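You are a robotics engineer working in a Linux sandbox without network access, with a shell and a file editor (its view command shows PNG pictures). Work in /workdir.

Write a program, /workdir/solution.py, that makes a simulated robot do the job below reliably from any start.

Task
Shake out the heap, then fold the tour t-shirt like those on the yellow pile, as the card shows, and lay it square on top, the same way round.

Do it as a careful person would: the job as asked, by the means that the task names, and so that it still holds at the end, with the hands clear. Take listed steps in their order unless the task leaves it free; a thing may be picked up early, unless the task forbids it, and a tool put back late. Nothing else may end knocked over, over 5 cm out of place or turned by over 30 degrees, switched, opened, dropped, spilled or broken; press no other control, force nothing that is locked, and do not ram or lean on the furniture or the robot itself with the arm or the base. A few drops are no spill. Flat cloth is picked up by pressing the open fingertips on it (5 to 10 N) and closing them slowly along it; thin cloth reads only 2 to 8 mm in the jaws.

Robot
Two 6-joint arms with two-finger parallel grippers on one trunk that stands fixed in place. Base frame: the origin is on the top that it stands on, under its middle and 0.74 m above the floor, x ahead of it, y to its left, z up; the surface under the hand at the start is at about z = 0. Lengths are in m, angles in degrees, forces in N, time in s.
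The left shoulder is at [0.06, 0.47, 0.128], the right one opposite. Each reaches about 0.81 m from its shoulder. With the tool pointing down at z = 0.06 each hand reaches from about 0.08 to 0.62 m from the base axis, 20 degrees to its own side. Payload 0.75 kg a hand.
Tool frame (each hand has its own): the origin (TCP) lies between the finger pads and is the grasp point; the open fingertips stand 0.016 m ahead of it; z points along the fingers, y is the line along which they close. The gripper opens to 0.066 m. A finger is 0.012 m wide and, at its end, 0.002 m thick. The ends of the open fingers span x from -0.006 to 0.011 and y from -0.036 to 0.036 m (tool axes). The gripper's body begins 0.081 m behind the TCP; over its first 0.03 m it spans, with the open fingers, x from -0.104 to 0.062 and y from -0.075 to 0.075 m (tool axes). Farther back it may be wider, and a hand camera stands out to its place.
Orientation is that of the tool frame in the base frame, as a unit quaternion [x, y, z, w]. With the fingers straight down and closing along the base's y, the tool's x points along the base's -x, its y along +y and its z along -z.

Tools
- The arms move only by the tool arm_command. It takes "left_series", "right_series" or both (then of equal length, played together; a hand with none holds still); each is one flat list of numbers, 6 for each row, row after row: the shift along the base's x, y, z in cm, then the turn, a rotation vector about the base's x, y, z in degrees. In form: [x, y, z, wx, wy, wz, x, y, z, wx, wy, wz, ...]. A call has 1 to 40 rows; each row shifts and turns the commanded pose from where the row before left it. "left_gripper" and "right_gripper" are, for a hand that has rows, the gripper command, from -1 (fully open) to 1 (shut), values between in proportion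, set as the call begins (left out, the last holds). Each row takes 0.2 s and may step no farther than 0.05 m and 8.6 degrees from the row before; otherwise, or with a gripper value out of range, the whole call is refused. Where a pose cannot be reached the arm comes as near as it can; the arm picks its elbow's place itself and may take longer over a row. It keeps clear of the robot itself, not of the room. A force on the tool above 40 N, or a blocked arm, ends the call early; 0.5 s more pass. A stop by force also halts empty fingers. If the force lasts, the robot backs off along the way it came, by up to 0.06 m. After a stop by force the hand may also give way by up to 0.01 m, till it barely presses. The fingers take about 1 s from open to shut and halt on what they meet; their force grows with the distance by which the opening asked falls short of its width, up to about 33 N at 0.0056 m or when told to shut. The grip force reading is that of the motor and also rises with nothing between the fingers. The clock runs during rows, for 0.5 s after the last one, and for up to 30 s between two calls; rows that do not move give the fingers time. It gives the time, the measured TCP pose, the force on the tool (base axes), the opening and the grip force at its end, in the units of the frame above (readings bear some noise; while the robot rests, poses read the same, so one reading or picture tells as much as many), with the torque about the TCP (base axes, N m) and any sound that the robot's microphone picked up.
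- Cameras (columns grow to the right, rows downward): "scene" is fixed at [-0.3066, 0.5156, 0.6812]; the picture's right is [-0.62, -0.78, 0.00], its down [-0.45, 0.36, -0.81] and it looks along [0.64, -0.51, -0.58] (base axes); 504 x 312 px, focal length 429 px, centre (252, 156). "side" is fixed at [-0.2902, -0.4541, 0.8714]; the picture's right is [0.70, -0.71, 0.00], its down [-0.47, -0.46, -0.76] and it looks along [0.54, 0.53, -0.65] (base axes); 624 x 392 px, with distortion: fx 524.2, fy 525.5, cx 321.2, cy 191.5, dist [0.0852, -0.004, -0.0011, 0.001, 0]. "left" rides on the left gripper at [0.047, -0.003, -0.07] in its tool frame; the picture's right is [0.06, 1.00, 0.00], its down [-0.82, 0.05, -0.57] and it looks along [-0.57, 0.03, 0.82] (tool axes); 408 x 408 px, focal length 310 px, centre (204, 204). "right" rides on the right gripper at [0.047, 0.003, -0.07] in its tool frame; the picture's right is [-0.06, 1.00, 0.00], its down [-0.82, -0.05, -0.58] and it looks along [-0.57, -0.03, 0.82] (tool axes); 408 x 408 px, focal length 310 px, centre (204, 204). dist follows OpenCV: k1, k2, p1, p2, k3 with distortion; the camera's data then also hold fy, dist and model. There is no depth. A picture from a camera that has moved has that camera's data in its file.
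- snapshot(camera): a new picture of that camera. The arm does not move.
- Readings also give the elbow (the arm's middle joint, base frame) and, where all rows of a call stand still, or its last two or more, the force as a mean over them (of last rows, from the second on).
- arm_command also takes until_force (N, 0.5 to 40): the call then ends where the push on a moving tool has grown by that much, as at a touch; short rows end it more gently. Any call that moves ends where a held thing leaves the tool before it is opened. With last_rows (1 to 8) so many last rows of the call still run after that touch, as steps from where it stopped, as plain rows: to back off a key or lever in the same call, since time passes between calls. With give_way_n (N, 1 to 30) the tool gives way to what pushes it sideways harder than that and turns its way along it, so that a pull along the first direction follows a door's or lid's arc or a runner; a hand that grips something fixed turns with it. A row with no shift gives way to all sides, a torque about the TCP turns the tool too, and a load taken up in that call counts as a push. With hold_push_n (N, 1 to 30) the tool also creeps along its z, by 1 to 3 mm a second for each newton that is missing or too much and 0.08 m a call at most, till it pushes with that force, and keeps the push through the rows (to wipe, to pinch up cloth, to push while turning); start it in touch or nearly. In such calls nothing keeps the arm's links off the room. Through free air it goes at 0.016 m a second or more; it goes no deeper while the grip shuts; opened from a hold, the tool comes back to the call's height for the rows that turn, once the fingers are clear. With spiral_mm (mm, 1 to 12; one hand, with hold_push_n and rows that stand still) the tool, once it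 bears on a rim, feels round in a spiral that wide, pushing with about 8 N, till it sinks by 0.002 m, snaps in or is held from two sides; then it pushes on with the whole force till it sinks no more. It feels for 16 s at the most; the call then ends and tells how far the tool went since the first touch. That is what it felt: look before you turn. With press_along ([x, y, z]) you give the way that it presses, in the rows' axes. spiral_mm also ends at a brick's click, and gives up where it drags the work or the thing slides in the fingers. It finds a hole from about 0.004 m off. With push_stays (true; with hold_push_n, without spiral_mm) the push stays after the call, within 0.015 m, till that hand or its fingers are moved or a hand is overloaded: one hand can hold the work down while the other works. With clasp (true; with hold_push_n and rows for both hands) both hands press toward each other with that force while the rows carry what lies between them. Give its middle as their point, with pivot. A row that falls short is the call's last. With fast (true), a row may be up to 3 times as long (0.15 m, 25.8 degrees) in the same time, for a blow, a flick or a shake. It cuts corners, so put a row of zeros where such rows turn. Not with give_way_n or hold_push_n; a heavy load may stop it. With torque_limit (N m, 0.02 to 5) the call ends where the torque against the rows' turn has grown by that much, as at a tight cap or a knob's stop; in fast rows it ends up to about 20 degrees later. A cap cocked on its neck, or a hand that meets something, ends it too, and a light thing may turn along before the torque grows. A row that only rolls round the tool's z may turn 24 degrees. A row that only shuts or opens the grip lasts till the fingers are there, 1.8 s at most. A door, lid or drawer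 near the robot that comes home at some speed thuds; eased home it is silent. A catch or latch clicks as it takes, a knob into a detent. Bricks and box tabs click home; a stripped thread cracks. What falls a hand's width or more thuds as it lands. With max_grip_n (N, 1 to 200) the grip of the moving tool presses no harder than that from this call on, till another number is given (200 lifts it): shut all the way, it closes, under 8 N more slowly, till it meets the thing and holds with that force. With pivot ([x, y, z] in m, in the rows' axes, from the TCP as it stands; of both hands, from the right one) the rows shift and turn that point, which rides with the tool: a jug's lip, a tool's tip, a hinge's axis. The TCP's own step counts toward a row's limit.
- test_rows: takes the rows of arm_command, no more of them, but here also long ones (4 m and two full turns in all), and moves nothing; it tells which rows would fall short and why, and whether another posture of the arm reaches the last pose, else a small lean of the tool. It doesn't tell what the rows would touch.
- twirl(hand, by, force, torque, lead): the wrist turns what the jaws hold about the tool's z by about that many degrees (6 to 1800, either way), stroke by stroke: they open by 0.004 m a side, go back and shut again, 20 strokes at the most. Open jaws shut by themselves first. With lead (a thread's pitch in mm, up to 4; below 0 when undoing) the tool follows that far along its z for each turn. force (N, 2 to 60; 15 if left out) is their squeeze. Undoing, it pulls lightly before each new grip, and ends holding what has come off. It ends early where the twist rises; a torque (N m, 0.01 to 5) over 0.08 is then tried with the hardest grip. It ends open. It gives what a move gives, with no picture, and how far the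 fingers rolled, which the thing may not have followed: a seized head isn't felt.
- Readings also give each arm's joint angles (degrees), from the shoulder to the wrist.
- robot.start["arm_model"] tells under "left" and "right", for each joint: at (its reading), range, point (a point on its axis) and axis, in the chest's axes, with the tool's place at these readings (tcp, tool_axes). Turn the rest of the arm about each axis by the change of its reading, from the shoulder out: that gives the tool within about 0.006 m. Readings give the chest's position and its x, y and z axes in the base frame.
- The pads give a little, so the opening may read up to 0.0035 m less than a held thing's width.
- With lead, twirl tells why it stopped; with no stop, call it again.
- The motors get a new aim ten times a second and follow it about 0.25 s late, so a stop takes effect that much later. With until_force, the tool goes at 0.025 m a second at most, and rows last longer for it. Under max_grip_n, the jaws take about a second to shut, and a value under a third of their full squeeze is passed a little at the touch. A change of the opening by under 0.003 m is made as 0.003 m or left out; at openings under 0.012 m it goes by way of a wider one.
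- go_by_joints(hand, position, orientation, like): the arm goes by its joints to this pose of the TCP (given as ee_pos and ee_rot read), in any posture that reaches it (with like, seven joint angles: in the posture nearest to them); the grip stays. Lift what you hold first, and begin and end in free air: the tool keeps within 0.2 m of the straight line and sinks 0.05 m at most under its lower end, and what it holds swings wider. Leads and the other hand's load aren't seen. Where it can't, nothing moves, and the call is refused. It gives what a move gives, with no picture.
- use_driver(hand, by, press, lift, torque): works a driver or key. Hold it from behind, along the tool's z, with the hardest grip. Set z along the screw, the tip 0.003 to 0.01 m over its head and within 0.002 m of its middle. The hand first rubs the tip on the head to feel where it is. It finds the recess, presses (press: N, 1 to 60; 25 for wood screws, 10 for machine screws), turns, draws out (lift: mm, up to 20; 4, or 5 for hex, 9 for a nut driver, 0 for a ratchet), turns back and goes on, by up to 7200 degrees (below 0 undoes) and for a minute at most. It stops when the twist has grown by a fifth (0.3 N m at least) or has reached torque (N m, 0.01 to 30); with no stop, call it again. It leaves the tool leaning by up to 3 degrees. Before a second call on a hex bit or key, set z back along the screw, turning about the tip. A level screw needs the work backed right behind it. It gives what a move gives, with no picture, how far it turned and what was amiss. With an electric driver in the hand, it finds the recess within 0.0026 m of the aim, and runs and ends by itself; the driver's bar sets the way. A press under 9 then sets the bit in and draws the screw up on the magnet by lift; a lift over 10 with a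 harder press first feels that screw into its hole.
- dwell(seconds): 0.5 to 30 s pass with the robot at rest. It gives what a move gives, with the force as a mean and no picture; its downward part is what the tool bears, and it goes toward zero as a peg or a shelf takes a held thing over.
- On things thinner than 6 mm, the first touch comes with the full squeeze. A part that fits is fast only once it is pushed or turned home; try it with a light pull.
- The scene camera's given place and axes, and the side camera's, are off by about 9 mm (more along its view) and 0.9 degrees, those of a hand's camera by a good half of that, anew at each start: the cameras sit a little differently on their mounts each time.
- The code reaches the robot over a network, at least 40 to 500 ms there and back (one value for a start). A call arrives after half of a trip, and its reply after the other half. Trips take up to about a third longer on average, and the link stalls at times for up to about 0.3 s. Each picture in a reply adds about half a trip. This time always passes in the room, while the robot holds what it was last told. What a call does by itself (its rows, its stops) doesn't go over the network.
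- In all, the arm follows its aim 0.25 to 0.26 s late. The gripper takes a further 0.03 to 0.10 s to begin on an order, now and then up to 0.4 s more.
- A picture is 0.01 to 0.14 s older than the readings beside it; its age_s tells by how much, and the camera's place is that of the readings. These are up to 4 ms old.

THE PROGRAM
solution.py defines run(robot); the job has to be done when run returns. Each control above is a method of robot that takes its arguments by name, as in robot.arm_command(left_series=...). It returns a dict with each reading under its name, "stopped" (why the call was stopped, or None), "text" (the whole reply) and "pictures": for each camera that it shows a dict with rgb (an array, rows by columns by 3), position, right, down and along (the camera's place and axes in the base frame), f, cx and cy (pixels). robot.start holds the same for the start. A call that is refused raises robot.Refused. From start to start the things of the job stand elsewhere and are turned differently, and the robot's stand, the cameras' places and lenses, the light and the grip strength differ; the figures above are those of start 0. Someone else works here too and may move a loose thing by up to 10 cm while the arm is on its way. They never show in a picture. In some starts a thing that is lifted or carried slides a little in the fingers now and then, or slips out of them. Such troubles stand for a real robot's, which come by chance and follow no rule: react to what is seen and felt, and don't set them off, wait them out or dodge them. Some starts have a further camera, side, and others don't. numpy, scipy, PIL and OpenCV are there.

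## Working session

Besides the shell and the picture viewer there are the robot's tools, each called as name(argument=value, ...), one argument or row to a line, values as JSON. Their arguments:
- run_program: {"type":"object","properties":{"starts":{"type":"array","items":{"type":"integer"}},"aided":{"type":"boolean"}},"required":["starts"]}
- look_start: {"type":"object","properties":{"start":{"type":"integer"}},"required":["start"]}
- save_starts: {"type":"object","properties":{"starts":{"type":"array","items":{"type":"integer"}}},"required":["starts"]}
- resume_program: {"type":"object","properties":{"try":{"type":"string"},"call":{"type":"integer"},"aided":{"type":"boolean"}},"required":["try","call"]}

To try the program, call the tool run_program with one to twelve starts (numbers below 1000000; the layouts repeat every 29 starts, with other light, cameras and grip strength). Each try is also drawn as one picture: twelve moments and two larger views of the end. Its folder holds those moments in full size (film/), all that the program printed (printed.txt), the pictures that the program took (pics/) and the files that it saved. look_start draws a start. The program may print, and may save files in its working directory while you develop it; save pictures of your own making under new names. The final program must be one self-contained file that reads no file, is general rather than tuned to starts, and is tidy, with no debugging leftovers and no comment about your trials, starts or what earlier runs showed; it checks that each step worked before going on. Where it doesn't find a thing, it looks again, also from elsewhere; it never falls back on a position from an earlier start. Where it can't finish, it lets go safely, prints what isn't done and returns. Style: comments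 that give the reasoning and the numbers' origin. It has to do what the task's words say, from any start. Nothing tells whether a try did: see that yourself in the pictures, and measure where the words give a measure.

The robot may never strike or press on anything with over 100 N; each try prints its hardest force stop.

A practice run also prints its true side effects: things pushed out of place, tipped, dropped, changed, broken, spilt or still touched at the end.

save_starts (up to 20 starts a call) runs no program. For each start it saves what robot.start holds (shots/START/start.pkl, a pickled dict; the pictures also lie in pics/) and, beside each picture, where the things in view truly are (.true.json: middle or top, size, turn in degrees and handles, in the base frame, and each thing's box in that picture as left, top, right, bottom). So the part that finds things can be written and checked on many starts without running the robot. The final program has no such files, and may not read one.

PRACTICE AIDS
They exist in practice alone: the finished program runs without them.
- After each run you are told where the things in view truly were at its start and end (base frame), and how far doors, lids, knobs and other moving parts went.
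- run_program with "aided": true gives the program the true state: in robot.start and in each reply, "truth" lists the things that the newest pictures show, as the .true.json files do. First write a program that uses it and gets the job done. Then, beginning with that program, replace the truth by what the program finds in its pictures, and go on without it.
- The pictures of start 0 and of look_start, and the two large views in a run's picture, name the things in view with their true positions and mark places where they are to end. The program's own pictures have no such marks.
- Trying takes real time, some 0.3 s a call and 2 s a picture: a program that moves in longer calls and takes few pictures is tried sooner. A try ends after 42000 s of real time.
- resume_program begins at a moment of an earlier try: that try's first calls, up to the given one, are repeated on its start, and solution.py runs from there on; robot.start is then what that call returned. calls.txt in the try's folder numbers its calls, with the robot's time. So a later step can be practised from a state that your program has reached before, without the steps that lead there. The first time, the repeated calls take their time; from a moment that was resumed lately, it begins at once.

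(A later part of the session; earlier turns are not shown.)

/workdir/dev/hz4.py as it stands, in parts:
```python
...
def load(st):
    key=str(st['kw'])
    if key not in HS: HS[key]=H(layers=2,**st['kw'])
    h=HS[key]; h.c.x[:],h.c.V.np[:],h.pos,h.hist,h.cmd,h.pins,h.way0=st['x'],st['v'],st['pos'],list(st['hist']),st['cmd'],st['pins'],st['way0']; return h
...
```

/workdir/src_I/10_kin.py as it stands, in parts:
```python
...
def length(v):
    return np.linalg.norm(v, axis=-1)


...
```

```bash
cd /workdir/dev; cat r47.py; echo ------; cat r48.py; echo -----; cat r49.py; echo -----; cat r66.py; echo ----; cat ../src/74_fold.py
```

```text
# all side lays: type, pinch slants, before / after
from r5 import *
def lays(rounds=('021','022','024','025')):
  rows=[]
  for r in rounds:
    for n in lanes(r):
      G=L(n,r); prev=None; rel=None; pin={}; sp_prev=None; spots=None; cur=None; pile=None
      for k,t,w,a,rep in G:
        if k!='note': continue
        if a[0]=='pile': pile=rep; T=-1; hung=None
        if a[0]=='tilt': T=rep['k']
        if a[0]=='hung': hung=rep
        if a[0]=='spots': spots=rep['spots']
        if a[0]=='pinch': pin.update({h:(rep['pose'][h],spots[h],rep['w'][h]) for h in rep['w']})
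        if a[0]=='release': rel=rep
        if a[0]=='spread':
            if cur is not None and 'after' not in cur: cur['after']=rep
            sp_prev=rep
        if a[0]=='look' and rep.get('truth') and 'own_corners' in rep['truth']:
            tr=rep['truth']
            if a[1]=='spread' and rel is not None and rel['w']['left']>0 and rel['w']['right']>0 and rel['w']['left']<.01 and len(pin)==2 and prev:
                tip=lambda h,p:(p[:3]+TIP*axes_of(h,p)[:,2])[:2]
                l,q=tip('left',rel['pose']['left']),tip('right',rel['pose']['right']); sp=length(l-q)
                if sp<.42 and l[0]>.42:
                    C=np.array(tr['own_corners'])[:,:2]; i=length(C-l).argmin(); j=length(C-q).argmin()
                    pl,pr=tip('left',pin['left'][0]),tip('right',pin['right'][0]); line=heading(pl-pr)
                    kind='first' if prev[0]=='keep' else 'same' if (pl[0]>.38 and pr[0]>.33 and abs(wrap(line-80))<30) else 'flip' if (pl[0]<.25 and pr[0]<.25 and pl[1]>pr[1]) else 'other'
                    d=dict(T=T,hung=hung,r=r,n=n,t=t,kind=kind,ij=(i,j),before=prev[1],tr=tr,span=sp,pspan=length(pl-pr),sb=sp_prev,pl=pl,pr=pr,l=l,q=q,pile=pile,rel=rel,pin=dict(pin))
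                    for h in HANDS:
                        R=axes_of(h,pin[h][0]); d['skew'+h[0]]=wrap(2*(heading(R[:,1])-line-90))/2; d['lean'+h[0]]=np.degrees(np.arcsin(R[:2,2]@toward(line)))
                    rows.append(d); cur=d
            if a[1] in('spread','keep'): prev=(a[1],tr); rel=None if a[1]=='spread' else rel
  return rows
if __name__=='__main__':
    rows=lays(); pickle.dump([{k:v for k,v in d.items() if k!='pile'} for d in rows],open('/tmp/lays2.pkl','wb'))
------
# defects after side lays vs slant
from r5 import *
rows=pickle.load(open('/tmp/lays2.pkl','rb'))
out=[]
for d in rows:
    if d['ij'] not in((2,1),(3,0)) or 'after' not in d: continue
    i,j=d['ij']; C=np.array(d['tr']['own_corners'])[:,:2]; B=np.array(d['before']['own_corners'])[:,:2]
    lie=Lie(*d['after']['lie']); 
    if abs(wrap(lie.way-90))>30: continue
    uv=lambda p:lie.local(p)*1e3
    fh=uv(C[j])-(168,0); nh=uv(C[1-j])-(-168,0); fs=uv(C[i])-(271,365); ns=uv(C[5-i])-(-271,365); nk=uv(np.array(d['tr']['neck'][:2]))-(0,459)
    # true corner relative to the pinch: along outward diag
    sp=d['pin']['right'][1]; 
    tuck0=None
    if 'inner' in sp:
        line=heading(d['pl']-d['pr']); f=Lie(sp['inner'],line); tuck0=f.local(B[j])*1e3
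    sl=d['skewr']-d['leanr']
    out.append(dict(d,fh=fh,nh=nh,fs=fs,ns=ns,nk=nk,t0=tuck0,sl=sl))
pickle.dump(out,open('/tmp/lays3.pkl','wb'))
def show(sel,name):
    if not sel: return
    a=lambda k:np.array([d[k] for d in sel])
    print('%-22s n%3d open %.0f->%.0f  P95 %.2f | nearhem>40: %.2f  mean'%(name,len(sel),100*np.mean([d['before']['lies_open'] for d in sel]),100*np.mean([d['tr']['lies_open'] for d in sel]),np.mean([d['tr']['lies_open']>=.945 for d in sel]),np.mean(length(a('nh'))>40)),a('nh').mean(0).round(),'| farhem',a('fh').mean(0).round(),'| nearsl>35 %.2f'%np.mean(length(a('ns'))>35),'farsl>25 %.2f'%np.mean(length(a('fs'))>25),'neck>15 %.2f'%np.mean(a('nk')[:,1]<-15))

good=lambda d:d['t0'] is not None and length(d['t0']*((-1,1) if d['kind']=='flip' else (1,1))-(17,-17))<16
for kind in('first','flip','same'):
    for T in(-1,0,1,2): show([d for d in out if d['kind']==kind and d['T']==T],'%s T%d'%(kind,T))
for g in(1,0):
    for T in(-1,0,1,2): show([d for d in out if d['kind']!='first' and good(d)==g and d['T']==T],'true%d T%d'%(g,T))
-----
from r5 import *
out=pickle.load(open('/tmp/lays3.pkl','rb')); last=None
for d in out:
    if (d['r'],d['n'])!=last: print('\n%s %d:'%(d['r'],d['n']),end=' '); last=d['r'],d['n']
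    t=d['t0']*((-1,1) if d['kind']=='flip' else (1,1))-(17,-17) if d['t0'] is not None else (0,0)
    print('%s%s%.0f%s%s%s%s'%({'first':'1','same':'s','flip':'F','other':'o'}[d['kind']],'' if d['kind']=='first' else '(%.0f,%.0f)'%tuple(t),d['tr']['lies_open']*100,'h' if length(d['nh'])>40 else '','n' if length(d['ns'])>35 else '','f' if length(d['fs'])>25 else '','c' if d['nk'][1]<-15 else ''),end=' ')
-----
# chains of lays: top views
from r5 import *
ims=[]
for r,n,sl in eval(sys.argv[1]):
    S=[s for s in stages(n,r) if s['stage']=='spread' and 'rep' in s][slice(*sl)]
    for s in S:
        im,q=topview(s,box=(.56,.50,-.03,-.12),res=.00125); cv2.putText(im,'%d t%.0f %.2f'%(n,s['t'],s['tr']['lies_open']),(3,18),0,.7,(255,255,255),2); ims.append(im)
print(len(ims)); mont(ims,'/workdir/view/a.jpg',4,470)
----
# ----------------------------------------------------------------- folding

TAPER = 0.020       # each side is folded in this much more at the hem, where a narrow flap would spring back
SIDE_LOOP = {"right": -0.005, "left": 0.01}   # cloth that a fold's rounding takes up
STRIP_EDGE, BUNDLE_EDGE = 0.005, 0.01       # the heights at which the folded edges are seen
FOLD_LEAN = 45      # fingers that point back lay the cloth that they hold down forward
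HEM_SHORT = 0.035   # the hem is laid this far below the collar, which leaves the shoulders bare for the next pinch
HEM_GRIP, HEM_END = 0.026, 0.022        # how far inside the hem it is pinched, and how high it is let go
FOLD_ROOM = 0.018   # carrying the hem over draws the fold this much toward the collar
COLLAR_Y = 0.10     # the right hand can pinch the bundle upright up to here
DRAG_HEIGHT, DRAG_LOSS = 0.2, 0.074     # dragged from so high, the sagging strip spans so much less than its length
WIDTH_SLACK = 0.018     # the card's limit for the size


class Folder:
    """Folds the flat shirt as the card shows: the sides with the sleeves in, then the hem to the collar."""

    def __init__(self, job):
        self.job, self.arms, self.hands = job, job.arms, job.hands
        self.half = job.table.pile.width / 2 + 0.0025      # the pile's lower shirts stand out a little under the top one

    def half_at(self, v):
        """Half the width that the strip is to have so far from the hem."""
        return self.half - TAPER * (1 - v / 0.455)

    def fold_side(self, guess, side):
        """Take hem corner and sleeve tip, draw them out, and carry them in an arc to their mirror images in the fold."""
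        hands, seen = self.hands, Spread(self.job.look(), guess)
        lie = seen.lie
        if min(seen.showing[h, side] for h in HANDS) < 0.2:
            raise Trouble("a corner of the shirt does not show")
        hands.pinch({h: seen.spot(h, side, lie.way) for h in HANDS})
        first, ways, normal = {}, {}, unit((0.455, -TAPER))
        for hand in HANDS:
            # The tip that is seen lies 5 mm inside the pattern's, as the cloth's corners are rounded.
            # One that lies farther in may be slack or tucked under, so it is drawn out part of the way.
            due = 0.6 * (CORNER[hand] - 0.005 * OUTWARD[hand]) + 0.4 * lie.local(seen.tips[hand, side]) * (side, 1)
            first[hand] = hands.held[hand] + lie.place(due * (side, 1)) - seen.tips[hand, side]
            inner = due - CORNER_GRIP * OUTWARD[hand]
            mirrored = inner - normal * (2 * (inner - (self.half_at(0), 0)) @ normal - SIDE_LOOP[hand])
            ways[hand] = lie.place(mirrored * (side, 1)) - first[hand]
        move = self.arms.move()
        for angle in np.linspace(0, np.pi, 10):
            # A half circle would be 0.5 of the way high; a lower arc leaves slack, so the body is not dragged.
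            made = (1 - np.cos(angle)) / 2
            move.to({h: hands.carrying(h, first[h] + made * way, 0.012 + 0.004 * made + 0.36 * length(way) * np.sin(angle),
                                       -2 * made * hands.skew(h, lie.way), -unit(way) * FOLD_LEAN * made)
                     for h, way in ways.items()}, rows=1 if angle else 2)
        move.run()
        hands.check(*HANDS)
        return lie

    def fold_sides(self, lie):
        """The near side goes first: drawing it out takes up what slack the laying has left."""
        near = retried(lambda _: self.fold_side(lie, -1))
        seen = Spread(self.job.look(), near)
        u, v = seen.lie.local(seen.patch.points).T
        if any(abs(np.min(u[abs(v - at_v) < 0.04], initial=0) + self.half_at(at_v)) > 0.04 for at_v in (0.1, 0.25, 0.4)):
            raise Trouble("the first side is not folded along its line")
        return retried(lambda _: self.fold_side(seen.lie, 1))

    def strip(self, way):
        """The shirt with both sides in; its upper half will show, and its lower half has to fit under that."""
        strip = Oblong(self.job.look(STRIP_EDGE), way)
        spare = 2 * self.half - strip.widths
        # A lower half that is much narrower than planned is a thick roll, which would show as a hump.
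        narrow = np.mean(2 * self.half_at(strip.stations[:4]) - strip.widths[:4]) > WIDTH_SLACK + 0.005
        if (abs(strip.length - SHIRT_LENGTH) > 0.025 or narrow or spare.min() < -WIDTH_SLACK
                or spare[5:].min() > WIDTH_SLACK or spare[5:].max() > 2.5 * WIDTH_SLACK):
            raise Trouble("the sides are not folded to the pile's width")
        return strip

    def collar_goal(self, lie):
        """Where along the strip the collar is to be drawn: toward the right arm, as far as the pile allows."""
        table = self.job.table
        v = SHIRT_LENGTH - (lie.place((0, SHIRT_LENGTH))[1] - COLLAR_Y) / lie.axes[1, 1]
        across = np.linspace(-self.half, self.half, 9)
        while v < SHIRT_LENGTH / 2 and sample(table.space, lie.place(
                np.c_[across, np.full(9, v - (SHIRT_LENGTH + HEM_SHORT) / 2 + FOLD_ROOM)])).min() < 0:
            v += 0.005
        return v

    def collar_found(self, strip, guess):
        """The middle of the strip's collar end after it has been dragged, as the fixed cameras see it."""
        edge = strip.lie.local(strip.patch.edge) - (0, strip.length)
        end = Outline(edge[edge[:, 1] > -0.08][::2], (strip.patch.normals @ strip.lie.axes)[edge[:, 1] > -0.08][::2])
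        patch = self.job.shirt_in(self.job.eyes.snap(*self.job.eyes.fixed), STRIP_EDGE + 0.002)
        found = end.refined(guess, patch)
        return found.origin if end.agreement(found, patch).mean() > 0.2 else guess.origin

    def fold_hem(self, way):
        """Draw the strip back by its hem till the right hand can reach the collar, then fold it in half."""
        hands, strip = self.hands, self.strip(way)
        lie, across = strip.lie, strip.widths[0] / 2 - 0.026
        spots = {h: edge_spot(lie.place((side * across, strip.ends_at(side * across)[0])), lie.way + 180, HEM_GRIP, 0.002)
                 for h, side in zip(HANDS, (-1, 1))}
        hands.pinch(spots)

        def pair(v, z, leans=(0.0, 0.0)):
            return hands.pair(lie.place((0, v)), lie.way + 90, 2 * across, z, leans=leans)

        top = self.collar_goal(lie)
        back = top - (strip.length - HEM_GRIP) + DRAG_LOSS
        move = self.arms.move().to(pair(0.01, 0.06), CALM).to(pair(0.3 * back, 0.85 * DRAG_HEIGHT), CALM)
        move.to(pair(back, DRAG_HEIGHT), CALM).run()
        hands.check(*HANDS)
        # The dragged strip lies along the line from the hands to the collar, where v begins from now on.
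        collar = self.collar_found(strip, Lie(lie.place((0, top)), lie.way))
        lie = Lie(collar, heading(collar - lie.place((0, back))))
        fold, last = -strip.length / 2, -HEM_SHORT - HEM_GRIP
        leans = np.array([backward_lean(h, at(lie.place((side * across, last)), HEM_END), lie.way, FOLD_LEAN)
                          for h, side in zip(HANDS, (-1, 1))])
        move = self.arms.move().to(pair(fold, 0.185), CALM)
        for angle in np.linspace(0, np.pi / 2, 8)[1:]:
            # The powers flatten the quarter circle, which leaves slack, so the fold is not dragged.
            move.to(pair(fold + (last - fold) * np.sin(angle)**1.3, HEM_END + (0.185 - HEM_END) * np.cos(angle)**1.3,
                         leans * np.sin(angle)), rows=1)
        move.run()
        hands.check(*HANDS)
        hands.let_go(sweep=at(0.03 * lie.axes[:, 1], 0))
        return lie.way
```

```bash
cd /workdir/dev; sed -i "s/'024','025')/'024','025','026')/; s/pile=rep; T=-1; hung=None/pile=rep; T=(5 if r=='026' else -1); hung=None/" r47.py; sed -i 's/for T in(-1,0,1,2)/for T in(-1,0,5)/g' r48.py; (time python3 r47.py) 2>&1 | grep real; python3 r48.py; python3 r49.py | grep ^026; cat r5.py | head -50
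```

```text
real	0m7.895s
first T-1              n 45 open 60->84  P95 0.04 | nearhem>40: 0.67  mean [40. 40.] | farhem [-19.  37.] | nearsl>35 0.29 farsl>25 0.40 neck>15 0.27
first T0               n  7 open 62->80  P95 0.00 | nearhem>40: 0.86  mean [45. 64.] | farhem [-32.  34.] | nearsl>35 0.14 farsl>25 0.57 neck>15 0.71
first T5               n 16 open 59->88  P95 0.00 | nearhem>40: 0.31  mean [29. 20.] | farhem [-12.  25.] | nearsl>35 0.31 farsl>25 0.19 neck>15 0.25
flip T-1               n 29 open 89->90  P95 0.17 | nearhem>40: 0.31  mean [19. 19.] | farhem [-13.  13.] | nearsl>35 0.24 farsl>25 0.31 neck>15 0.24
flip T0                n  1 open 86->96  P95 1.00 | nearhem>40: 0.00  mean [24. 13.] | farhem [-3.  1.] | nearsl>35 0.00 farsl>25 0.00 neck>15 0.00
flip T5                n 24 open 89->88  P95 0.17 | nearhem>40: 0.42  mean [24. 26.] | farhem [-21.  12.] | nearsl>35 0.42 farsl>25 0.50 neck>15 0.21
same T-1               n120 open 88->90  P95 0.21 | nearhem>40: 0.63  mean [45. 42.] | farhem [-22.  19.] | nearsl>35 0.11 farsl>25 0.10 neck>15 0.05
same T0                n 14 open 79->84  P95 0.00 | nearhem>40: 0.64  mean [49. 57.] | farhem [-34.  22.] | nearsl>35 0.29 farsl>25 0.36 neck>15 0.43
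same T5                n 34 open 89->92  P95 0.32 | nearhem>40: 0.26  mean [17. 23.] | farhem [-8. 10.] | nearsl>35 0.68 farsl>25 0.03 neck>15 0.03
true1 T-1              n 66 open 89->92  P95 0.35 | nearhem>40: 0.32  mean [23. 19.] | farhem [-5.  8.] | nearsl>35 0.18 farsl>25 0.27 neck>15 0.12
true1 T0               n  6 open 79->87  P95 0.17 | nearhem>40: 0.00  mean [ 7. 13.] | farhem [-0.  3.] | nearsl>35 0.50 farsl>25 0.50 neck>15 0.67
true1 T5               n 38 open 89->91  P95 0.26 | nearhem>40: 0.26  mean [24. 20.] | farhem [-8.  9.] | nearsl>35 0.61 farsl>25 0.16 neck>15 0.08
true0 T-1              n 84 open 88->89  P95 0.08 | nearhem>40: 0.77  mean [53. 53.] | farhem [-32.  26.] | nearsl>35 0.10 farsl>25 0.04 neck>15 0.06
true0 T0               n  9 open 80->83  P95 0.00 | nearhem>40: 1.00  mean [75. 81.] | farhem [-52.  32.] | nearsl>35 0.11 farsl>25 0.22 neck>15 0.22
true0 T5               n 20 open 89->89  P95 0.25 | nearhem>40: 0.45  mean [11. 31.] | farhem [-24.  15.] | nearsl>35 0.50 farsl>25 0.35 neck>15 0.15
026 152: 188c F(-1,3)91h s(-9,1)92hn s(-2,4)92hn F(-29,46)89hf F(5,5)84hc s(-4,2)94n s(5,7)97 
026 155: 190nf s(-1,12)94n s(1,18)96 192 F(12,13)88nf s(2,12)95 
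026 158: 189h s(-5,11)91 F(9,-9)96 F(10,-15)95 
026 160: 182c s(-0,16)89n s(-2,23)91n s(-5,27)89h F(10,8)90c F(18,-12)97 
026 161: 193n s(-12,10)90n s(-8,9)96 189n s(-8,7)93n s(-2,11)95n 
026 162: 186h F(11,-6)95n s(-14,3)98 
026 164: 192f s(-19,6)95 
026 165: 185nc s(-11,10)89n F(-14,2)89f F(-16,2)90n s(-16,9)92n F(-12,-0)90f F(-14,0)89hnf s(-21,5)92n F(-15,-0)87f F(-13,1)93n 187hf 
026 169: 192 s(-12,10)91n s(-12,10)96 192 s(-13,26)96 
026 170: 186h s(5,21)84hn s(-5,19)90hn s(-5,14)78nc F(-22,-3)79fc F(-2,0)93 s(6,3)97n 
026 171: 182h s(6,6)83hn F(-39,-12)86hf s(-32,3)87hf F(-8,-4)87hn s(-6,-4)92hn F(-33,-1)78hnfc s(-28,-0)90hn F(-11,-6)86hf F(-37,-3)84hn 188nc F(3,4)92hnf s(-4,2)92n s(6,5)94n s(3,2)96n F(-24,6)76nfc 
# r5.py round "[starts]" : results of side lays (raw top views)
from r3 import *
def topview(s,box=(.62,.53,-.06,-.17),res=.001,z=.004,marks=True):
    x1,y1,x0,y0=box; sh=(int((x1-x0)/res),int((y1-y0)/res)); G=np.stack(np.meshgrid(x1-res*np.arange(sh[0]),y1-res*np.arange(sh[1]),indexing='ij'),-1); tot=np.zeros(sh,np.float32)+1e-9; im=np.zeros(sh+(3,),np.float32)
    for p in s['P']:
        if p.name not in HANDS: continue
        f=lambda a:p.onto(a,np.array([x1,y1,z]),(0,-res,0),(-res,0,0),sh); ex=yellowness(p.rgb)-s['wood'][p.name]
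        w=(f(shrink(ex>-.11,3).astype(np.float32))>.99)+1e-4*(f(np.ones(ex.shape,np.float32))>.99); w=w*np.exp(-12*length(G-p.pos[:2])/p.pos[2])*1e6
        wood=np.median(p.rgb[abs(ex)<.04][:,0]) if (abs(ex)<.04).any() else 150
        im+=w[...,None]*f(p.rgb)*(165/wood); tot+=w
    im=(im/tot[...,None])[...,::-1].clip(0,255).astype(np.uint8).copy(); q=lambda p:(int(round((y1-p[1])/res)),int(round((x1-p[0])/res)))
    if marks and s['tr'] and 'own_corners' in s['tr']:
        for i,c in enumerate(s['tr']['own_corners']+[s['tr']['neck']]): cv2.circle(im,q(c),3,[(0,0,255),(255,0,255),(255,0,0),(255,255,0),(255,255,255)][i],-1)
    if marks:
        for sp in s.get('spots',{}).values(): a,b=tipsof(sp); cv2.line(im,q(a),q(b),(0,160,0),2)
    return im,q
if __name__=='__main__':
    ims=[]
    for n in eval(sys.argv[2]):
        for s in stages(n,sys.argv[1]):
            if s['stage']=='spread' and 'rep' in s and eval(sys.argv[3],{'o':s['tr']['lies_open'],'t':s['t']}):
                im,q=topview(s,res=.0015); cv2.putText(im,'%d t%.0f %.2f'%(n,s['t'],s['tr']['lies_open']),(3,18),0,.7,(255,255,255),2); ims.append(im)
    print(len(ims)); c=int(sys.argv[4]); mont(ims,'/workdir/view/a.jpg',c,min(450,int(2000/c)))
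```

```bash
cd /workdir/dev; python3 r66.py "[('026',171,(1,17))]"; cp ../view/a.jpg ../view/a1.jpg;  python3 r66.py "[('026',165,(2,14))]"; cp ../view/a.jpg ../view/a2.jpg
```

```text
16
10
```

View /workdir/view/a1.jpg

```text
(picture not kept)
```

View /workdir/view/a2.jpg

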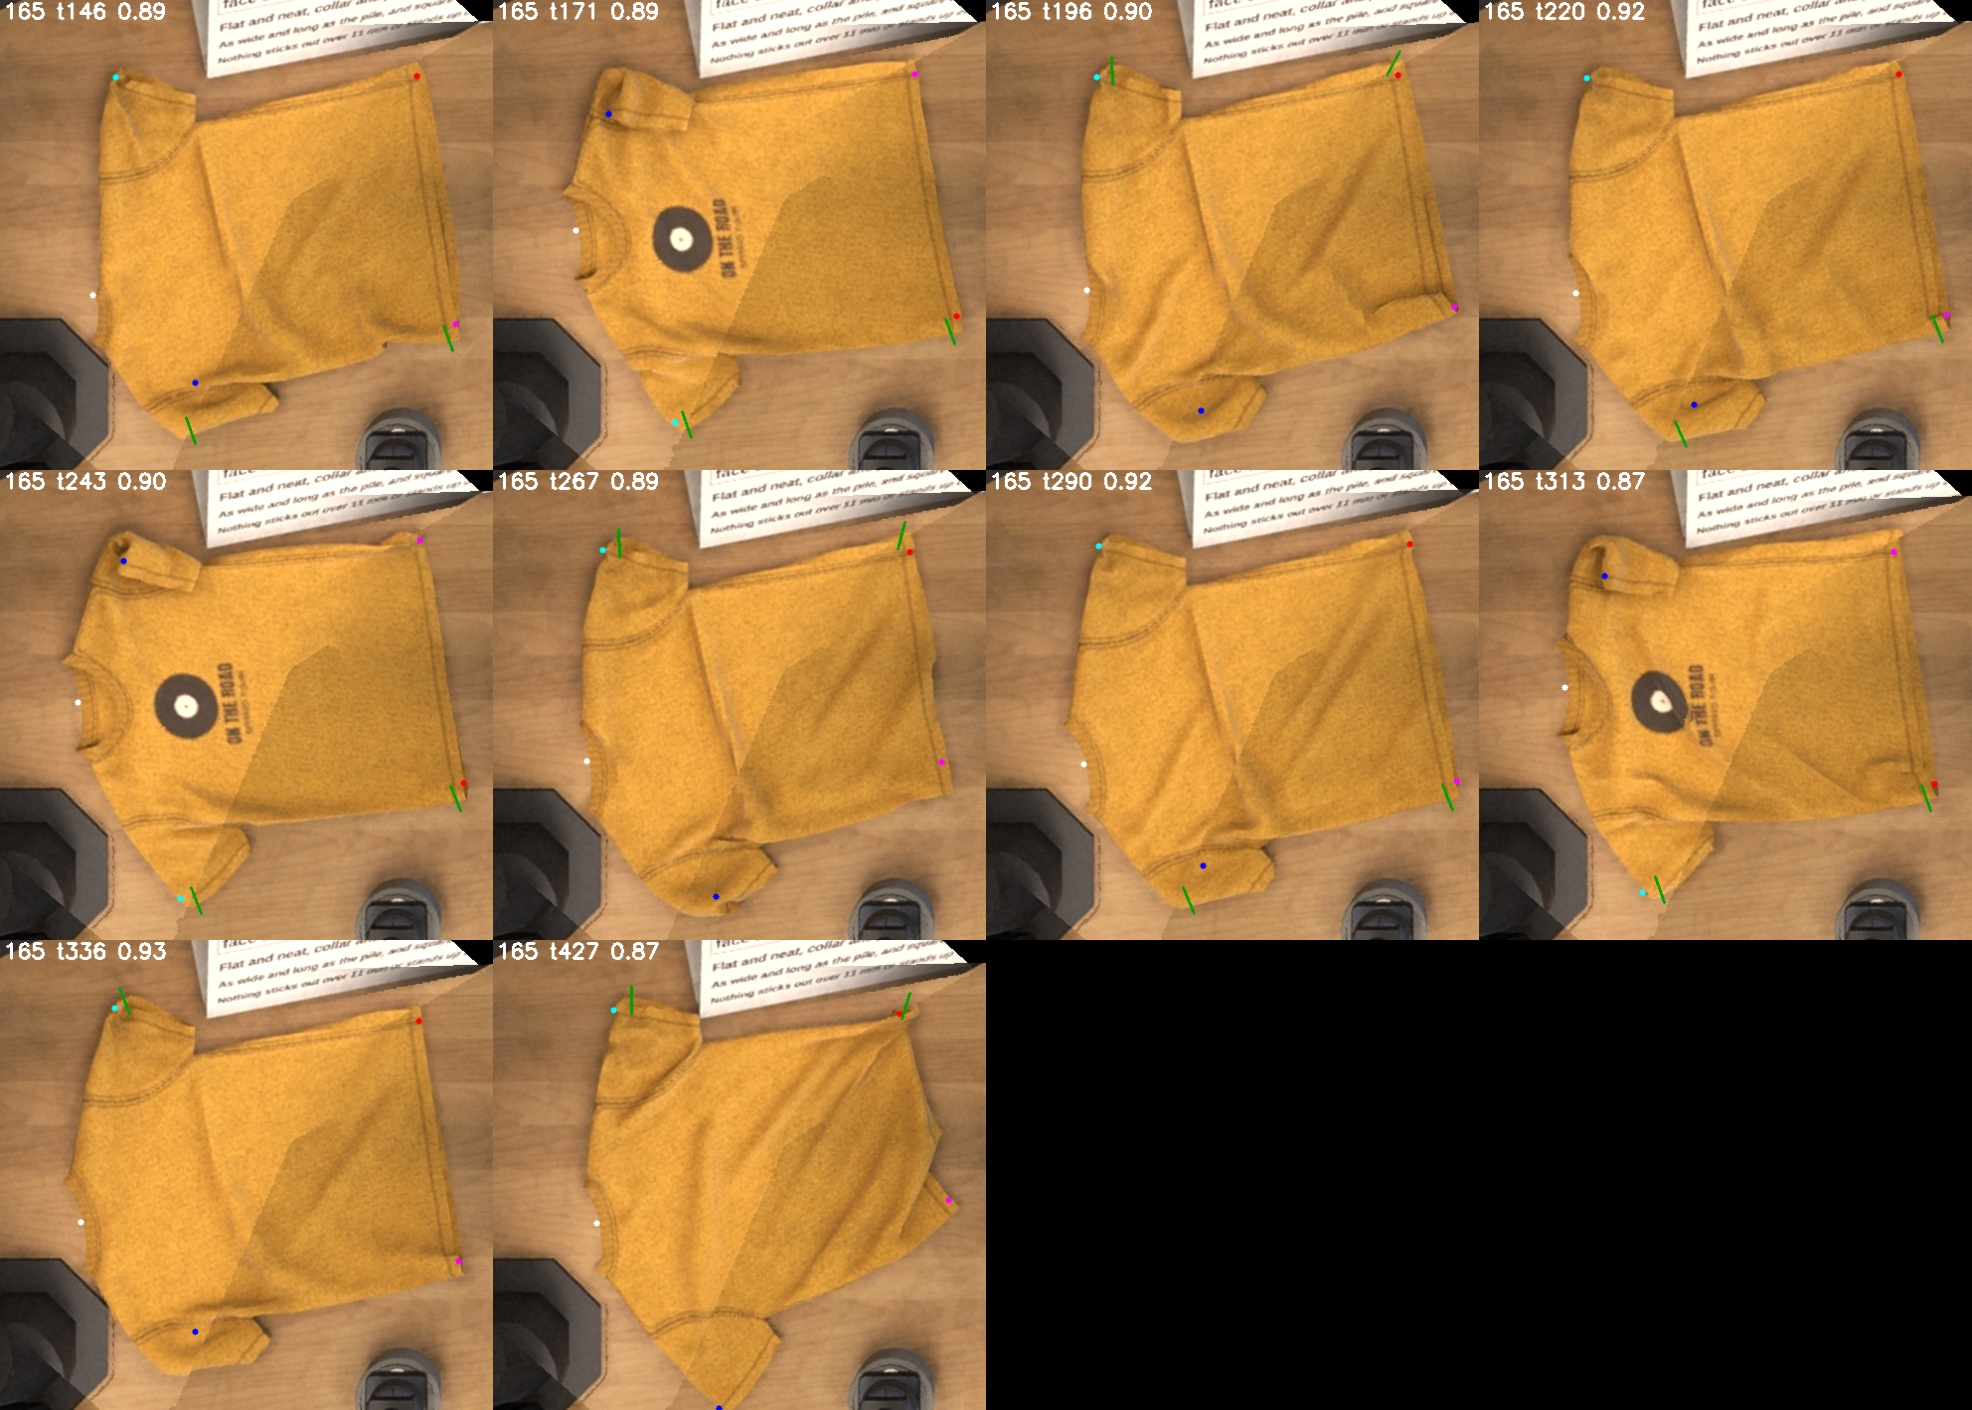

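```bash
cd /workdir; sed -n '/def hang/,/def lay_by_ends/p;/def lay_by_side/,/def sides/p' src_G/72_spread.py | head -70; grep -n "LAYING\|SIDE_TILT" src_G/72_spread.py src_H/72_spread.py; cd dev; cat > r80.py <<'E'
from r5 import *
out=pickle.load(open('/tmp/lays3.pkl','rb'))
for r in('021','022','024','025','026'):
  for kind in('first','same','flip'):
    S=[d for d in out if d['r']==r and d['kind']==kind and d['T'] in(-1,0,5)]
    if not S: continue
    ns=np.array([d['ns'] for d in S]); nh=np.array([d['nh'] for d in S])
    print(r,kind,len(S),'ns u quantiles',np.percentile(ns[:,0],[10,25,50,75,90]).round(),'v',np.median(ns[:,1]).round(),'| nh>40 %.2f'%np.mean(length(nh)>40),'rough<1.1 %.2f'%np.mean([d['after'].get('rough',9)<1.1 for d in S]))
print()
for d in out:
    if d['r']=='026': print(d['n'],round(d['t']),d['kind'],'up' if d['after']['up'] else 'dn','ns',d['ns'].round(),'nh',d['nh'].round(),'fs',d['fs'].round(),'span %.0f'%(d['span']*1e3),'l',(d['l']*1e3).round(),'way %.0f'%d['after']['lie'][1],'skl %.0f ll %.0f'%(d['skewl'],d['leanl']),'r%.1f'%d['after']['rough'])
E
python3 r80.py
```

```text
    def hang(self, span, depth, squared):
        """Hang the shirt, depth long, from both hands and shake it."""
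        hands = self.hands
        high, line = np.array([0.32, 0.11 if squared else 0.15]), hands.held["left"] - hands.held["right"]
        move = self.arms.move().by(UP * 0.07, speed=CALM)
        move.to(hands.pair((high + hands.held["right"] + line / 2) / 2, 88 + wrap(heading(line) - 88) / 3,
                           min(span, length(line)), 0.6 * depth, squared=squared))
        move.to(hands.pair(high, 88, span, 1.14 * depth, squared=squared))
        for _ in range(2):
            move.by(-UP * 0.1, rows=1).by(UP * 0.1, rows=1)
        move.wait(3 * ROW).run()
        hands.check(*HANDS)

    def lay(self, span, depth, first, last, squared):
        """Lay the hanging shirt down; first and last are the middle between the hands and their line's heading."""
        move = self.arms.move()
        for k, (made, height) in enumerate(LAYING):
            turned = min(made * (2.5 - 1.5 * made), 1)      # the line is straight before much cloth is down
            x, y, way = np.add(first, np.subtract(last, first) * (made, made, turned))
            tilt = SIDE_TILT * min(height, 1) * squared
            move.to(self.hands.pair(np.array([x, y]), way, span, height * depth, tilt, squared=squared), rows=1 if k else 5)
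        move.run()
        self.hands.check(*HANDS)
        self.laid = [self.arms.pose[h][:2] for h in HANDS]

    def lay_by_ends(self):
    def lay_by_side(self, slack):
        """Lay the shirt out by a side, drawing up to so much slack out of it."""
        ends, held = self.side_ends(), self.hands.held
        line, depth = ends["left"] - ends["right"], SLEEVE[0] + HEM[0]
        span = min(length(held["left"] - held["right"]) + slack, length(line) + 0.006)
        self.lays += 1
        self.hang(span, depth, 1)
        self.lay(span, depth, (0.04, 0.12, 104), (*(ends["right"] + line / 2), heading(line)), 1)
        self.hands.let_go(sweep=at(0.03 * toward(-15), 0))

    def by_a_side(self, seen):
        """The side that is held ends as side 1, so the shirt turns over when it is held by side -1."""
        # That is wanted when the print is up. It also helps when two lays have gained
        # little, since a pleat at a corner is taken up again with each pinch of that corner.
        rough = min(seen.roughness(), 3)
        stuck = len(self.before) > 1 and rough > 0.8 * self.before[-2]
        wanted = -1 if seen.face_up or stuck else 1
        for side in sorted((1, -1), key=lambda s: -seen.worth(s) * ((3 if stuck else 1.7) if s == wanted else 1)):
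            # The corners that have just been held are known to be true ones, however they look.
            least = 0.1 if side == 1 and self.lays else 0.3
            if self.lays < MOST_LAYS and seen.worth(side) > least and self.took(self.side_spots(seen, side)):
                self.before = self.before + [rough] if side == 1 else []
                self.lay_by_side(0.03)
                return True
        return False

    def by_a_sleeve(self, seen):
        for side in sorted((1, -1), key=lambda s: -seen.showing["left", s]):
            spot = seen.spot("left", side)
            if seen.showing["left", side] > 0.4 and self.hands.plan({"left": spot}):
                self.stretch_from_sleeve(spot)
                return True
        return False

    def by_a_tip(self, patch):
        """What lies farthest from where the shirt was last held is a corner."""
        held = np.linspace(self.laid[0], self.laid[-1], 20)
        for tip in patch.edge[np.argsort(-cKDTree(held).query(patch.edge)[0])][:200:20]:
            spot = corner_spot(tip, patch.outward_at(tip))
            if self.hands.plan({"left": spot}):
                self.stretch(spot)
                return True
        return False

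src_G/72_spread.py:10:LAYING = np.array([[0, 1.16], [0, 1.065], [0, 0.97], [0, 0.87], [0, 0.775], [0.083, 0.715], [0.167, 0.655],
src_G/72_spread.py:16:SIDE_TILT = 0.075       # a sleeve sticks out farther than a hem corner, so its hand is this much higher
src_G/72_spread.py:176:        for k, (made, height) in enumerate(LAYING):
src_G/72_spread.py:179:            tilt = SIDE_TILT * min(height, 1) * squared
src_H/72_spread.py:10:LAYING = np.array([[0, 1.16], [0, 1.065], [0, 0.97], [0, 0.87], [0, 0.775], [0.083, 0.715], [0.167, 0.655],
src_H/72_spread.py:179:        for k, (made, height) in enumerate(LAYING):
021 first 8 ns u quantiles [ -5.   2.   7.  67. 107.] v 1.0 | nh>40 0.62 rough<1.1 0.00
021 same 21 ns u quantiles [-2.  4.  8. 14. 91.] v 2.0 | nh>40 0.29 rough<1.1 0.29
021 flip 5 ns u quantiles [ 9. 12. 18. 36. 66.] v -10.0 | nh>40 0.20 rough<1.1 0.40
022 first 14 ns u quantiles [ -1.   3.  10.  74. 109.] v -0.0 | nh>40 0.71 rough<1.1 0.00
022 same 22 ns u quantiles [ 6. 11. 15. 26. 35.] v -2.0 | nh>40 0.68 rough<1.1 0.23
022 flip 9 ns u quantiles [ 6.  7. 13. 29. 64.] v -10.0 | nh>40 0.44 rough<1.1 0.33
024 first 23 ns u quantiles [-3.  0.  6. 30. 45.] v 1.0 | nh>40 0.65 rough<1.1 0.09
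024 same 77 ns u quantiles [-1.  2.  6. 19. 23.] v 0.0 | nh>40 0.71 rough<1.1 0.16
024 flip 15 ns u quantiles [ 4.  8. 16. 33. 86.] v 6.0 | nh>40 0.27 rough<1.1 0.13
025 first 7 ns u quantiles [ 1.  4.  5.  9. 11.] v 8.0 | nh>40 0.86 rough<1.1 0.00
025 same 14 ns u quantiles [ 3.  8. 13. 17. 28.] v 2.0 | nh>40 0.64 rough<1.1 0.00
025 flip 1 ns u quantiles [6. 6. 6. 6. 6.] v 6.0 | nh>40 0.00 rough<1.1 1.00
026 first 16 ns u quantiles [ -0.  11.  23.  37. 107.] v -7.0 | nh>40 0.31 rough<1.1 0.00
026 same 34 ns u quantiles [ 11.  19.  59. 105. 124.] v -9.0 | nh>40 0.26 rough<1.1 0.26
026 flip 24 ns u quantiles [ 9. 14. 24. 64. 99.] v -2.0 | nh>40 0.42 rough<1.1 0.12

152 136 first up ns [19. -8.] nh [ 2. 16.] fs [-11.  10.] span 362 l [563. 254.] way 86 skl -16 ll -0 r3.2
152 166 flip dn ns [ 24. -12.] nh [44. 57.] fs [-0.  3.] span 350 l [561. 249.] way 90 skl 0 ll -0 r2.4
152 191 same dn ns [ 77. -44.] nh [47. 30.] fs [-8. 10.] span 362 l [563. 254.] way 87 skl 0 ll -0 r1.7
152 217 same dn ns [ 62. -43.] nh [49. 63.] fs [-4.  6.] span 362 l [563. 254.] way 88 skl 0 ll -0 r1.6
152 243 flip up ns [6. 4.] nh [-21.  46.] fs [-84.  -5.] span 358 l [562. 252.] way 86 skl 0 ll -0 r1.7
152 269 flip dn ns [8. 7.] nh [44. 15.] fs [-9. -3.] span 328 l [557. 238.] way 85 skl -0 ll -0 r4.2
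152 294 same dn ns [105. -28.] nh [-1.  9.] fs [-2.  8.] span 362 l [563. 254.] way 86 skl 1 ll -0 r2.1
152 323 same dn ns [ 22. -25.] nh [12.  7.] fs [-3.  7.] span 362 l [563. 254.] way 86 skl 0 ll -0 r1.0
155 101 first dn ns [105. -21.] nh [8. 9.] fs [-25.  -9.] span 362 l [578. 307.] way 93 skl -6 ll -0 r2.0
155 129 same dn ns [ 56. -24.] nh [9. 8.] fs [-22.  -2.] span 362 l [578. 307.] way 93 skl -1 ll -0 r1.3
155 157 same dn ns [17. -5.] nh [8. 6.] fs [-21.  -1.] span 362 l [578. 307.] way 94 skl 0 ll -0 r0.6
155 370 first up ns [ 25. -19.] nh [-2. 29.] fs [-19.  10.] span 362 l [578. 307.] way 93 skl -13 ll -0 r1.2
155 395 flip dn ns [99.  9.] nh [25. 18.] fs [-30. -10.] span 347 l [576. 300.] way 92 skl 0 ll -0 r1.9
155 418 same dn ns [17. -2.] nh [25. 11.] fs [-17.   1.] span 362 l [578. 307.] way 94 skl 0 ll -0 r0.9
158 151 first dn ns [1. 0.] nh [52.  6.] fs [-21. -11.] span 336 l [555. 290.] way 94 skl -13 ll -0 r1.9
158 182 same dn ns [9. 4.] nh [14. 36.] fs [-11.  -6.] span 350 l [557. 297.] way 97 skl -0 ll -0 r1.9
158 208 flip up ns [ 25. -18.] nh [-7. 12.] fs [-6.  6.] span 335 l [555. 290.] way 93 skl -0 ll -0 r1.4
158 239 flip dn ns [ 24. -22.] nh [13.  3.] fs [-19.  -9.] span 333 l [554. 288.] way 92 skl 0 ll -0 r0.7
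160 105 first dn ns [27. -7.] nh [16. -3.] fs [-13.  -3.] span 354 l [572. 340.] way 95 skl -10 ll -0 r4.7
160 132 same dn ns [ 46. -38.] nh [-3. 40.] fs [ 0. 16.] span 362 l [573. 344.] way 97 skl 1 ll -0 r3.7
160 163 same dn ns [ 40. -37.] nh [-11.  36.] fs [-4.  7.] span 362 l [573. 344.] way 97 skl -0 ll -0 r1.8
160 188 same dn ns [ 15. -14.] nh [-14.  51.] fs [ 1. 15.] span 362 l [573. 344.] way 99 skl -0 ll -0 r3.1
160 213 flip up ns [ 3. 13.] nh [ 3. -2.] fs [-6. -5.] span 310 l [567. 319.] way 97 skl -0 ll -0 r2.7
160 239 flip dn ns [11.  4.] nh [-7. 10.] fs [-9. 13.] span 362 l [573. 344.] way 100 skl -0 ll -0 r0.7
161 92 first dn ns [ 39. -17.] nh [ 6. 16.] fs [-18.  -1.] span 362 l [563. 292.] way 90 skl -7 ll -0 r1.1
161 116 same dn ns [133.  -5.] nh [ 6. 17.] fs [-16.   2.] span 362 l [563. 292.] way 92 skl 0 ll -0 r2.7
161 140 same dn ns [ 29. -10.] nh [ 7. 11.] fs [-13.   4.] span 362 l [563. 292.] way 92 skl 0 ll -0 r0.8
161 393 first dn ns [109. -27.] nh [ 2. 22.] fs [-17.   4.] span 362 l [563. 292.] way 92 skl -14 ll -0 r2.6
161 417 same dn ns [129.  18.] nh [-2.  8.] fs [-11.   6.] span 362 l [563. 292.] way 93 skl -0 ll -0 r2.3
161 442 same dn ns [96. 19.] nh [1. 0.] fs [-7. 12.] span 362 l [563. 292.] way 93 skl -0 ll -0 r2.1
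162 96 first up ns [-6.  3.] nh [44. 10.] fs [-20.   2.] span 324 l [578. 284.] way 92 skl -14 ll -0 r6.8
162 121 flip dn ns [ 51. -18.] nh [25. 22.] fs [-15.  12.] span 362 l [583. 302.] way 95 skl 0 ll -0 r1.1
162 146 same dn ns [ 6. -5.] nh [-1.  0.] fs [-8.  6.] span 362 l [583. 302.] way 93 skl 0 ll -0 r0.5
164 140 first dn ns [ 16. -16.] nh [18. 32.] fs [-30. -23.] span 362 l [573. 297.] way 92 skl -12 ll -0 r1.3
164 169 same dn ns [ 15. -10.] nh [9. 6.] fs [-23.  -9.] span 360 l [573. 296.] way 92 skl -0 ll -0 r0.7
165 124 first dn ns [130.   8.] nh [14. 31.] fs [-20.  -6.] span 347 l [459. 340.] way 106 skl -9 ll -0 r2.5
165 146 same dn ns [127.   4.] nh [10. 33.] fs [-18.   1.] span 362 l [459. 347.] way 105 skl -0 ll -0 r2.3
165 171 flip up ns [17.  2.] nh [14.  2.] fs [-131.   50.] span 362 l [459. 347.] way 95 skl 0 ll -0 r2.6
165 196 flip dn ns [80. -8.] nh [18. 15.] fs [-23.   7.] span 362 l [459. 347.] way 105 skl 0 ll -0 r1.6
165 220 same dn ns [91. -8.] nh [13. 21.] fs [-19.  14.] span 362 l [459. 347.] way 105 skl 0 ll -0 r2.0
165 243 flip up ns [22.  6.] nh [18. -1.] fs [-91.  25.] span 362 l [459. 347.] way 97 skl 0 ll -0 r1.8
165 267 flip dn ns [ 59. -15.] nh [45. 32.] fs [-27.  10.] span 362 l [459. 347.] way 105 skl 0 ll -0 r1.5
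165 290 same dn ns [102.  -7.] nh [16. 22.] fs [-19.  12.] span 362 l [459. 347.] way 105 skl -0 ll -0 r2.1
165 313 flip up ns [11. 10.] nh [26.  2.] fs [-132.   39.] span 362 l [459. 347.] way 93 skl 0 ll -0 r2.7
165 336 flip dn ns [103. -10.] nh [19. 13.] fs [-21.   5.] span 362 l [459. 347.] way 102 skl 0 ll -0 r2.0
165 427 first dn ns [4. 6.] nh [86. 28.] fs [-21.  16.] span 362 l [459. 347.] way 104 skl -1 ll -0 r3.3
169 138 first dn ns [ 21. -22.] nh [ 1. 17.] fs [-23.   4.] span 362 l [551. 349.] way 98 skl -12 ll -0 r1.2
169 162 same dn ns [76. 22.] nh [-2. 25.] fs [-20.  10.] span 362 l [551. 349.] way 99 skl 0 ll -0 r1.6
169 186 same dn ns [-5. -3.] nh [-6. 20.] fs [-14.   6.] span 362 l [551. 349.] way 100 skl -0 ll -0 r0.6
169 401 first dn ns [-1. -3.] nh [23.  5.] fs [-19.   1.] span 315 l [547. 325.] way 96 skl -21 ll -0 r2.2
169 425 same dn ns [-3. -3.] nh [4. 1.] fs [-15.   2.] span 339 l [549. 337.] way 98 skl 0 ll -0 r0.5
170 145 first dn ns [13. -2.] nh [57. 25.] fs [-10.  11.] span 357 l [517. 301.] way 93 skl -17 ll -0 r5.1
170 171 same dn ns [145.   8.] nh [35. 40.] fs [-2. 10.] span 347 l [516. 297.] way 95 skl 0 ll -0 r5.3
170 197 same dn ns [35. -9.] nh [29. 35.] fs [-0. 10.] span 359 l [517. 302.] way 94 skl 0 ll -0 r3.2
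170 224 same dn ns [111. -45.] nh [25. 15.] fs [-10.  10.] span 362 l [518. 304.] way 93 skl 0 ll -0 r5.5
170 251 flip up ns [22.  4.] nh [ 7. -2.] fs [-134.   13.] span 360 l [517. 303.] way 84 skl -0 ll 6 r5.0
170 277 flip dn ns [14. -2.] nh [22.  5.] fs [-1.  7.] span 362 l [518. 304.] way 92 skl 0 ll 12 r1.3
170 308 same dn ns [ 39. -18.] nh [18.  4.] fs [-0.  5.] span 362 l [518. 304.] way 94 skl 0 ll -0 r0.8
171 88 first up ns [32.  1.] nh [138.  51.] fs [-10.   2.] span 336 l [485. 271.] way 93 skl -4 ll -0 r8.1
171 115 same up ns [106.  -1.] nh [120.  48.] fs [-7.  5.] span 355 l [487. 281.] way 94 skl -0 ll -0 r5.9
171 138 flip dn ns [13. -4.] nh [14. 62.] fs [-119.   40.] span 362 l [488. 284.] way 86 skl -0 ll -0 r2.8
171 161 same dn ns [18.  2.] nh [15. 47.] fs [-108.   42.] span 362 l [488. 284.] way 85 skl -0 ll -0 r2.0
171 185 flip up ns [87. -2.] nh [77. 80.] fs [-12.   1.] span 327 l [484. 267.] way 97 skl -0 ll -0 r2.8
171 208 same up ns [ 45. -22.] nh [41. 41.] fs [-3.  6.] span 355 l [487. 280.] way 96 skl 0 ll -0 r2.3
171 232 flip dn ns [99.  2.] nh [20. 54.] fs [-34. -15.] span 322 l [483. 264.] way 94 skl 1 ll -0 r4.5
171 255 same dn ns [116. -27.] nh [15. 56.] fs [-7. -2.] span 357 l [487. 281.] way 97 skl -1 ll -0 r2.4
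171 283 flip up ns [15.  0.] nh [43. 30.] fs [-130.   43.] span 331 l [484. 269.] way 83 skl -0 ll -0 r3.9
171 307 flip dn ns [110. -13.] nh [37. 80.] fs [-13.   5.] span 348 l [486. 277.] way 95 skl 0 ll -0 r3.2
171 367 first up ns [ 36. -20.] nh [ 1. 29.] fs [-17.  -1.] span 362 l [488. 284.] way 97 skl -13 ll -0 r1.8
171 394 flip dn ns [ 30. -19.] nh [72. 29.] fs [-26. -33.] span 340 l [485. 273.] way 96 skl 0 ll -0 r1.2
171 422 same dn ns [105. -27.] nh [28.  9.] fs [-17. -10.] span 354 l [487. 280.] way 93 skl -0 ll -0 r2.2
171 446 same dn ns [108. -40.] nh [16.  4.] fs [-13.  -4.] span 362 l [488. 284.] way 93 skl -0 ll -0 r2.2
171 469 same dn ns [ 82. -25.] nh [36. 15.] fs [-9. -2.] span 362 l [488. 284.] way 94 skl -0 ll -0 r1.9
171 493 flip up ns [ 40. -22.] nh [13. 33.] fs [-88. -16.] span 325 l [484. 266.] way 93 skl 1 ll -0 r5.5
```

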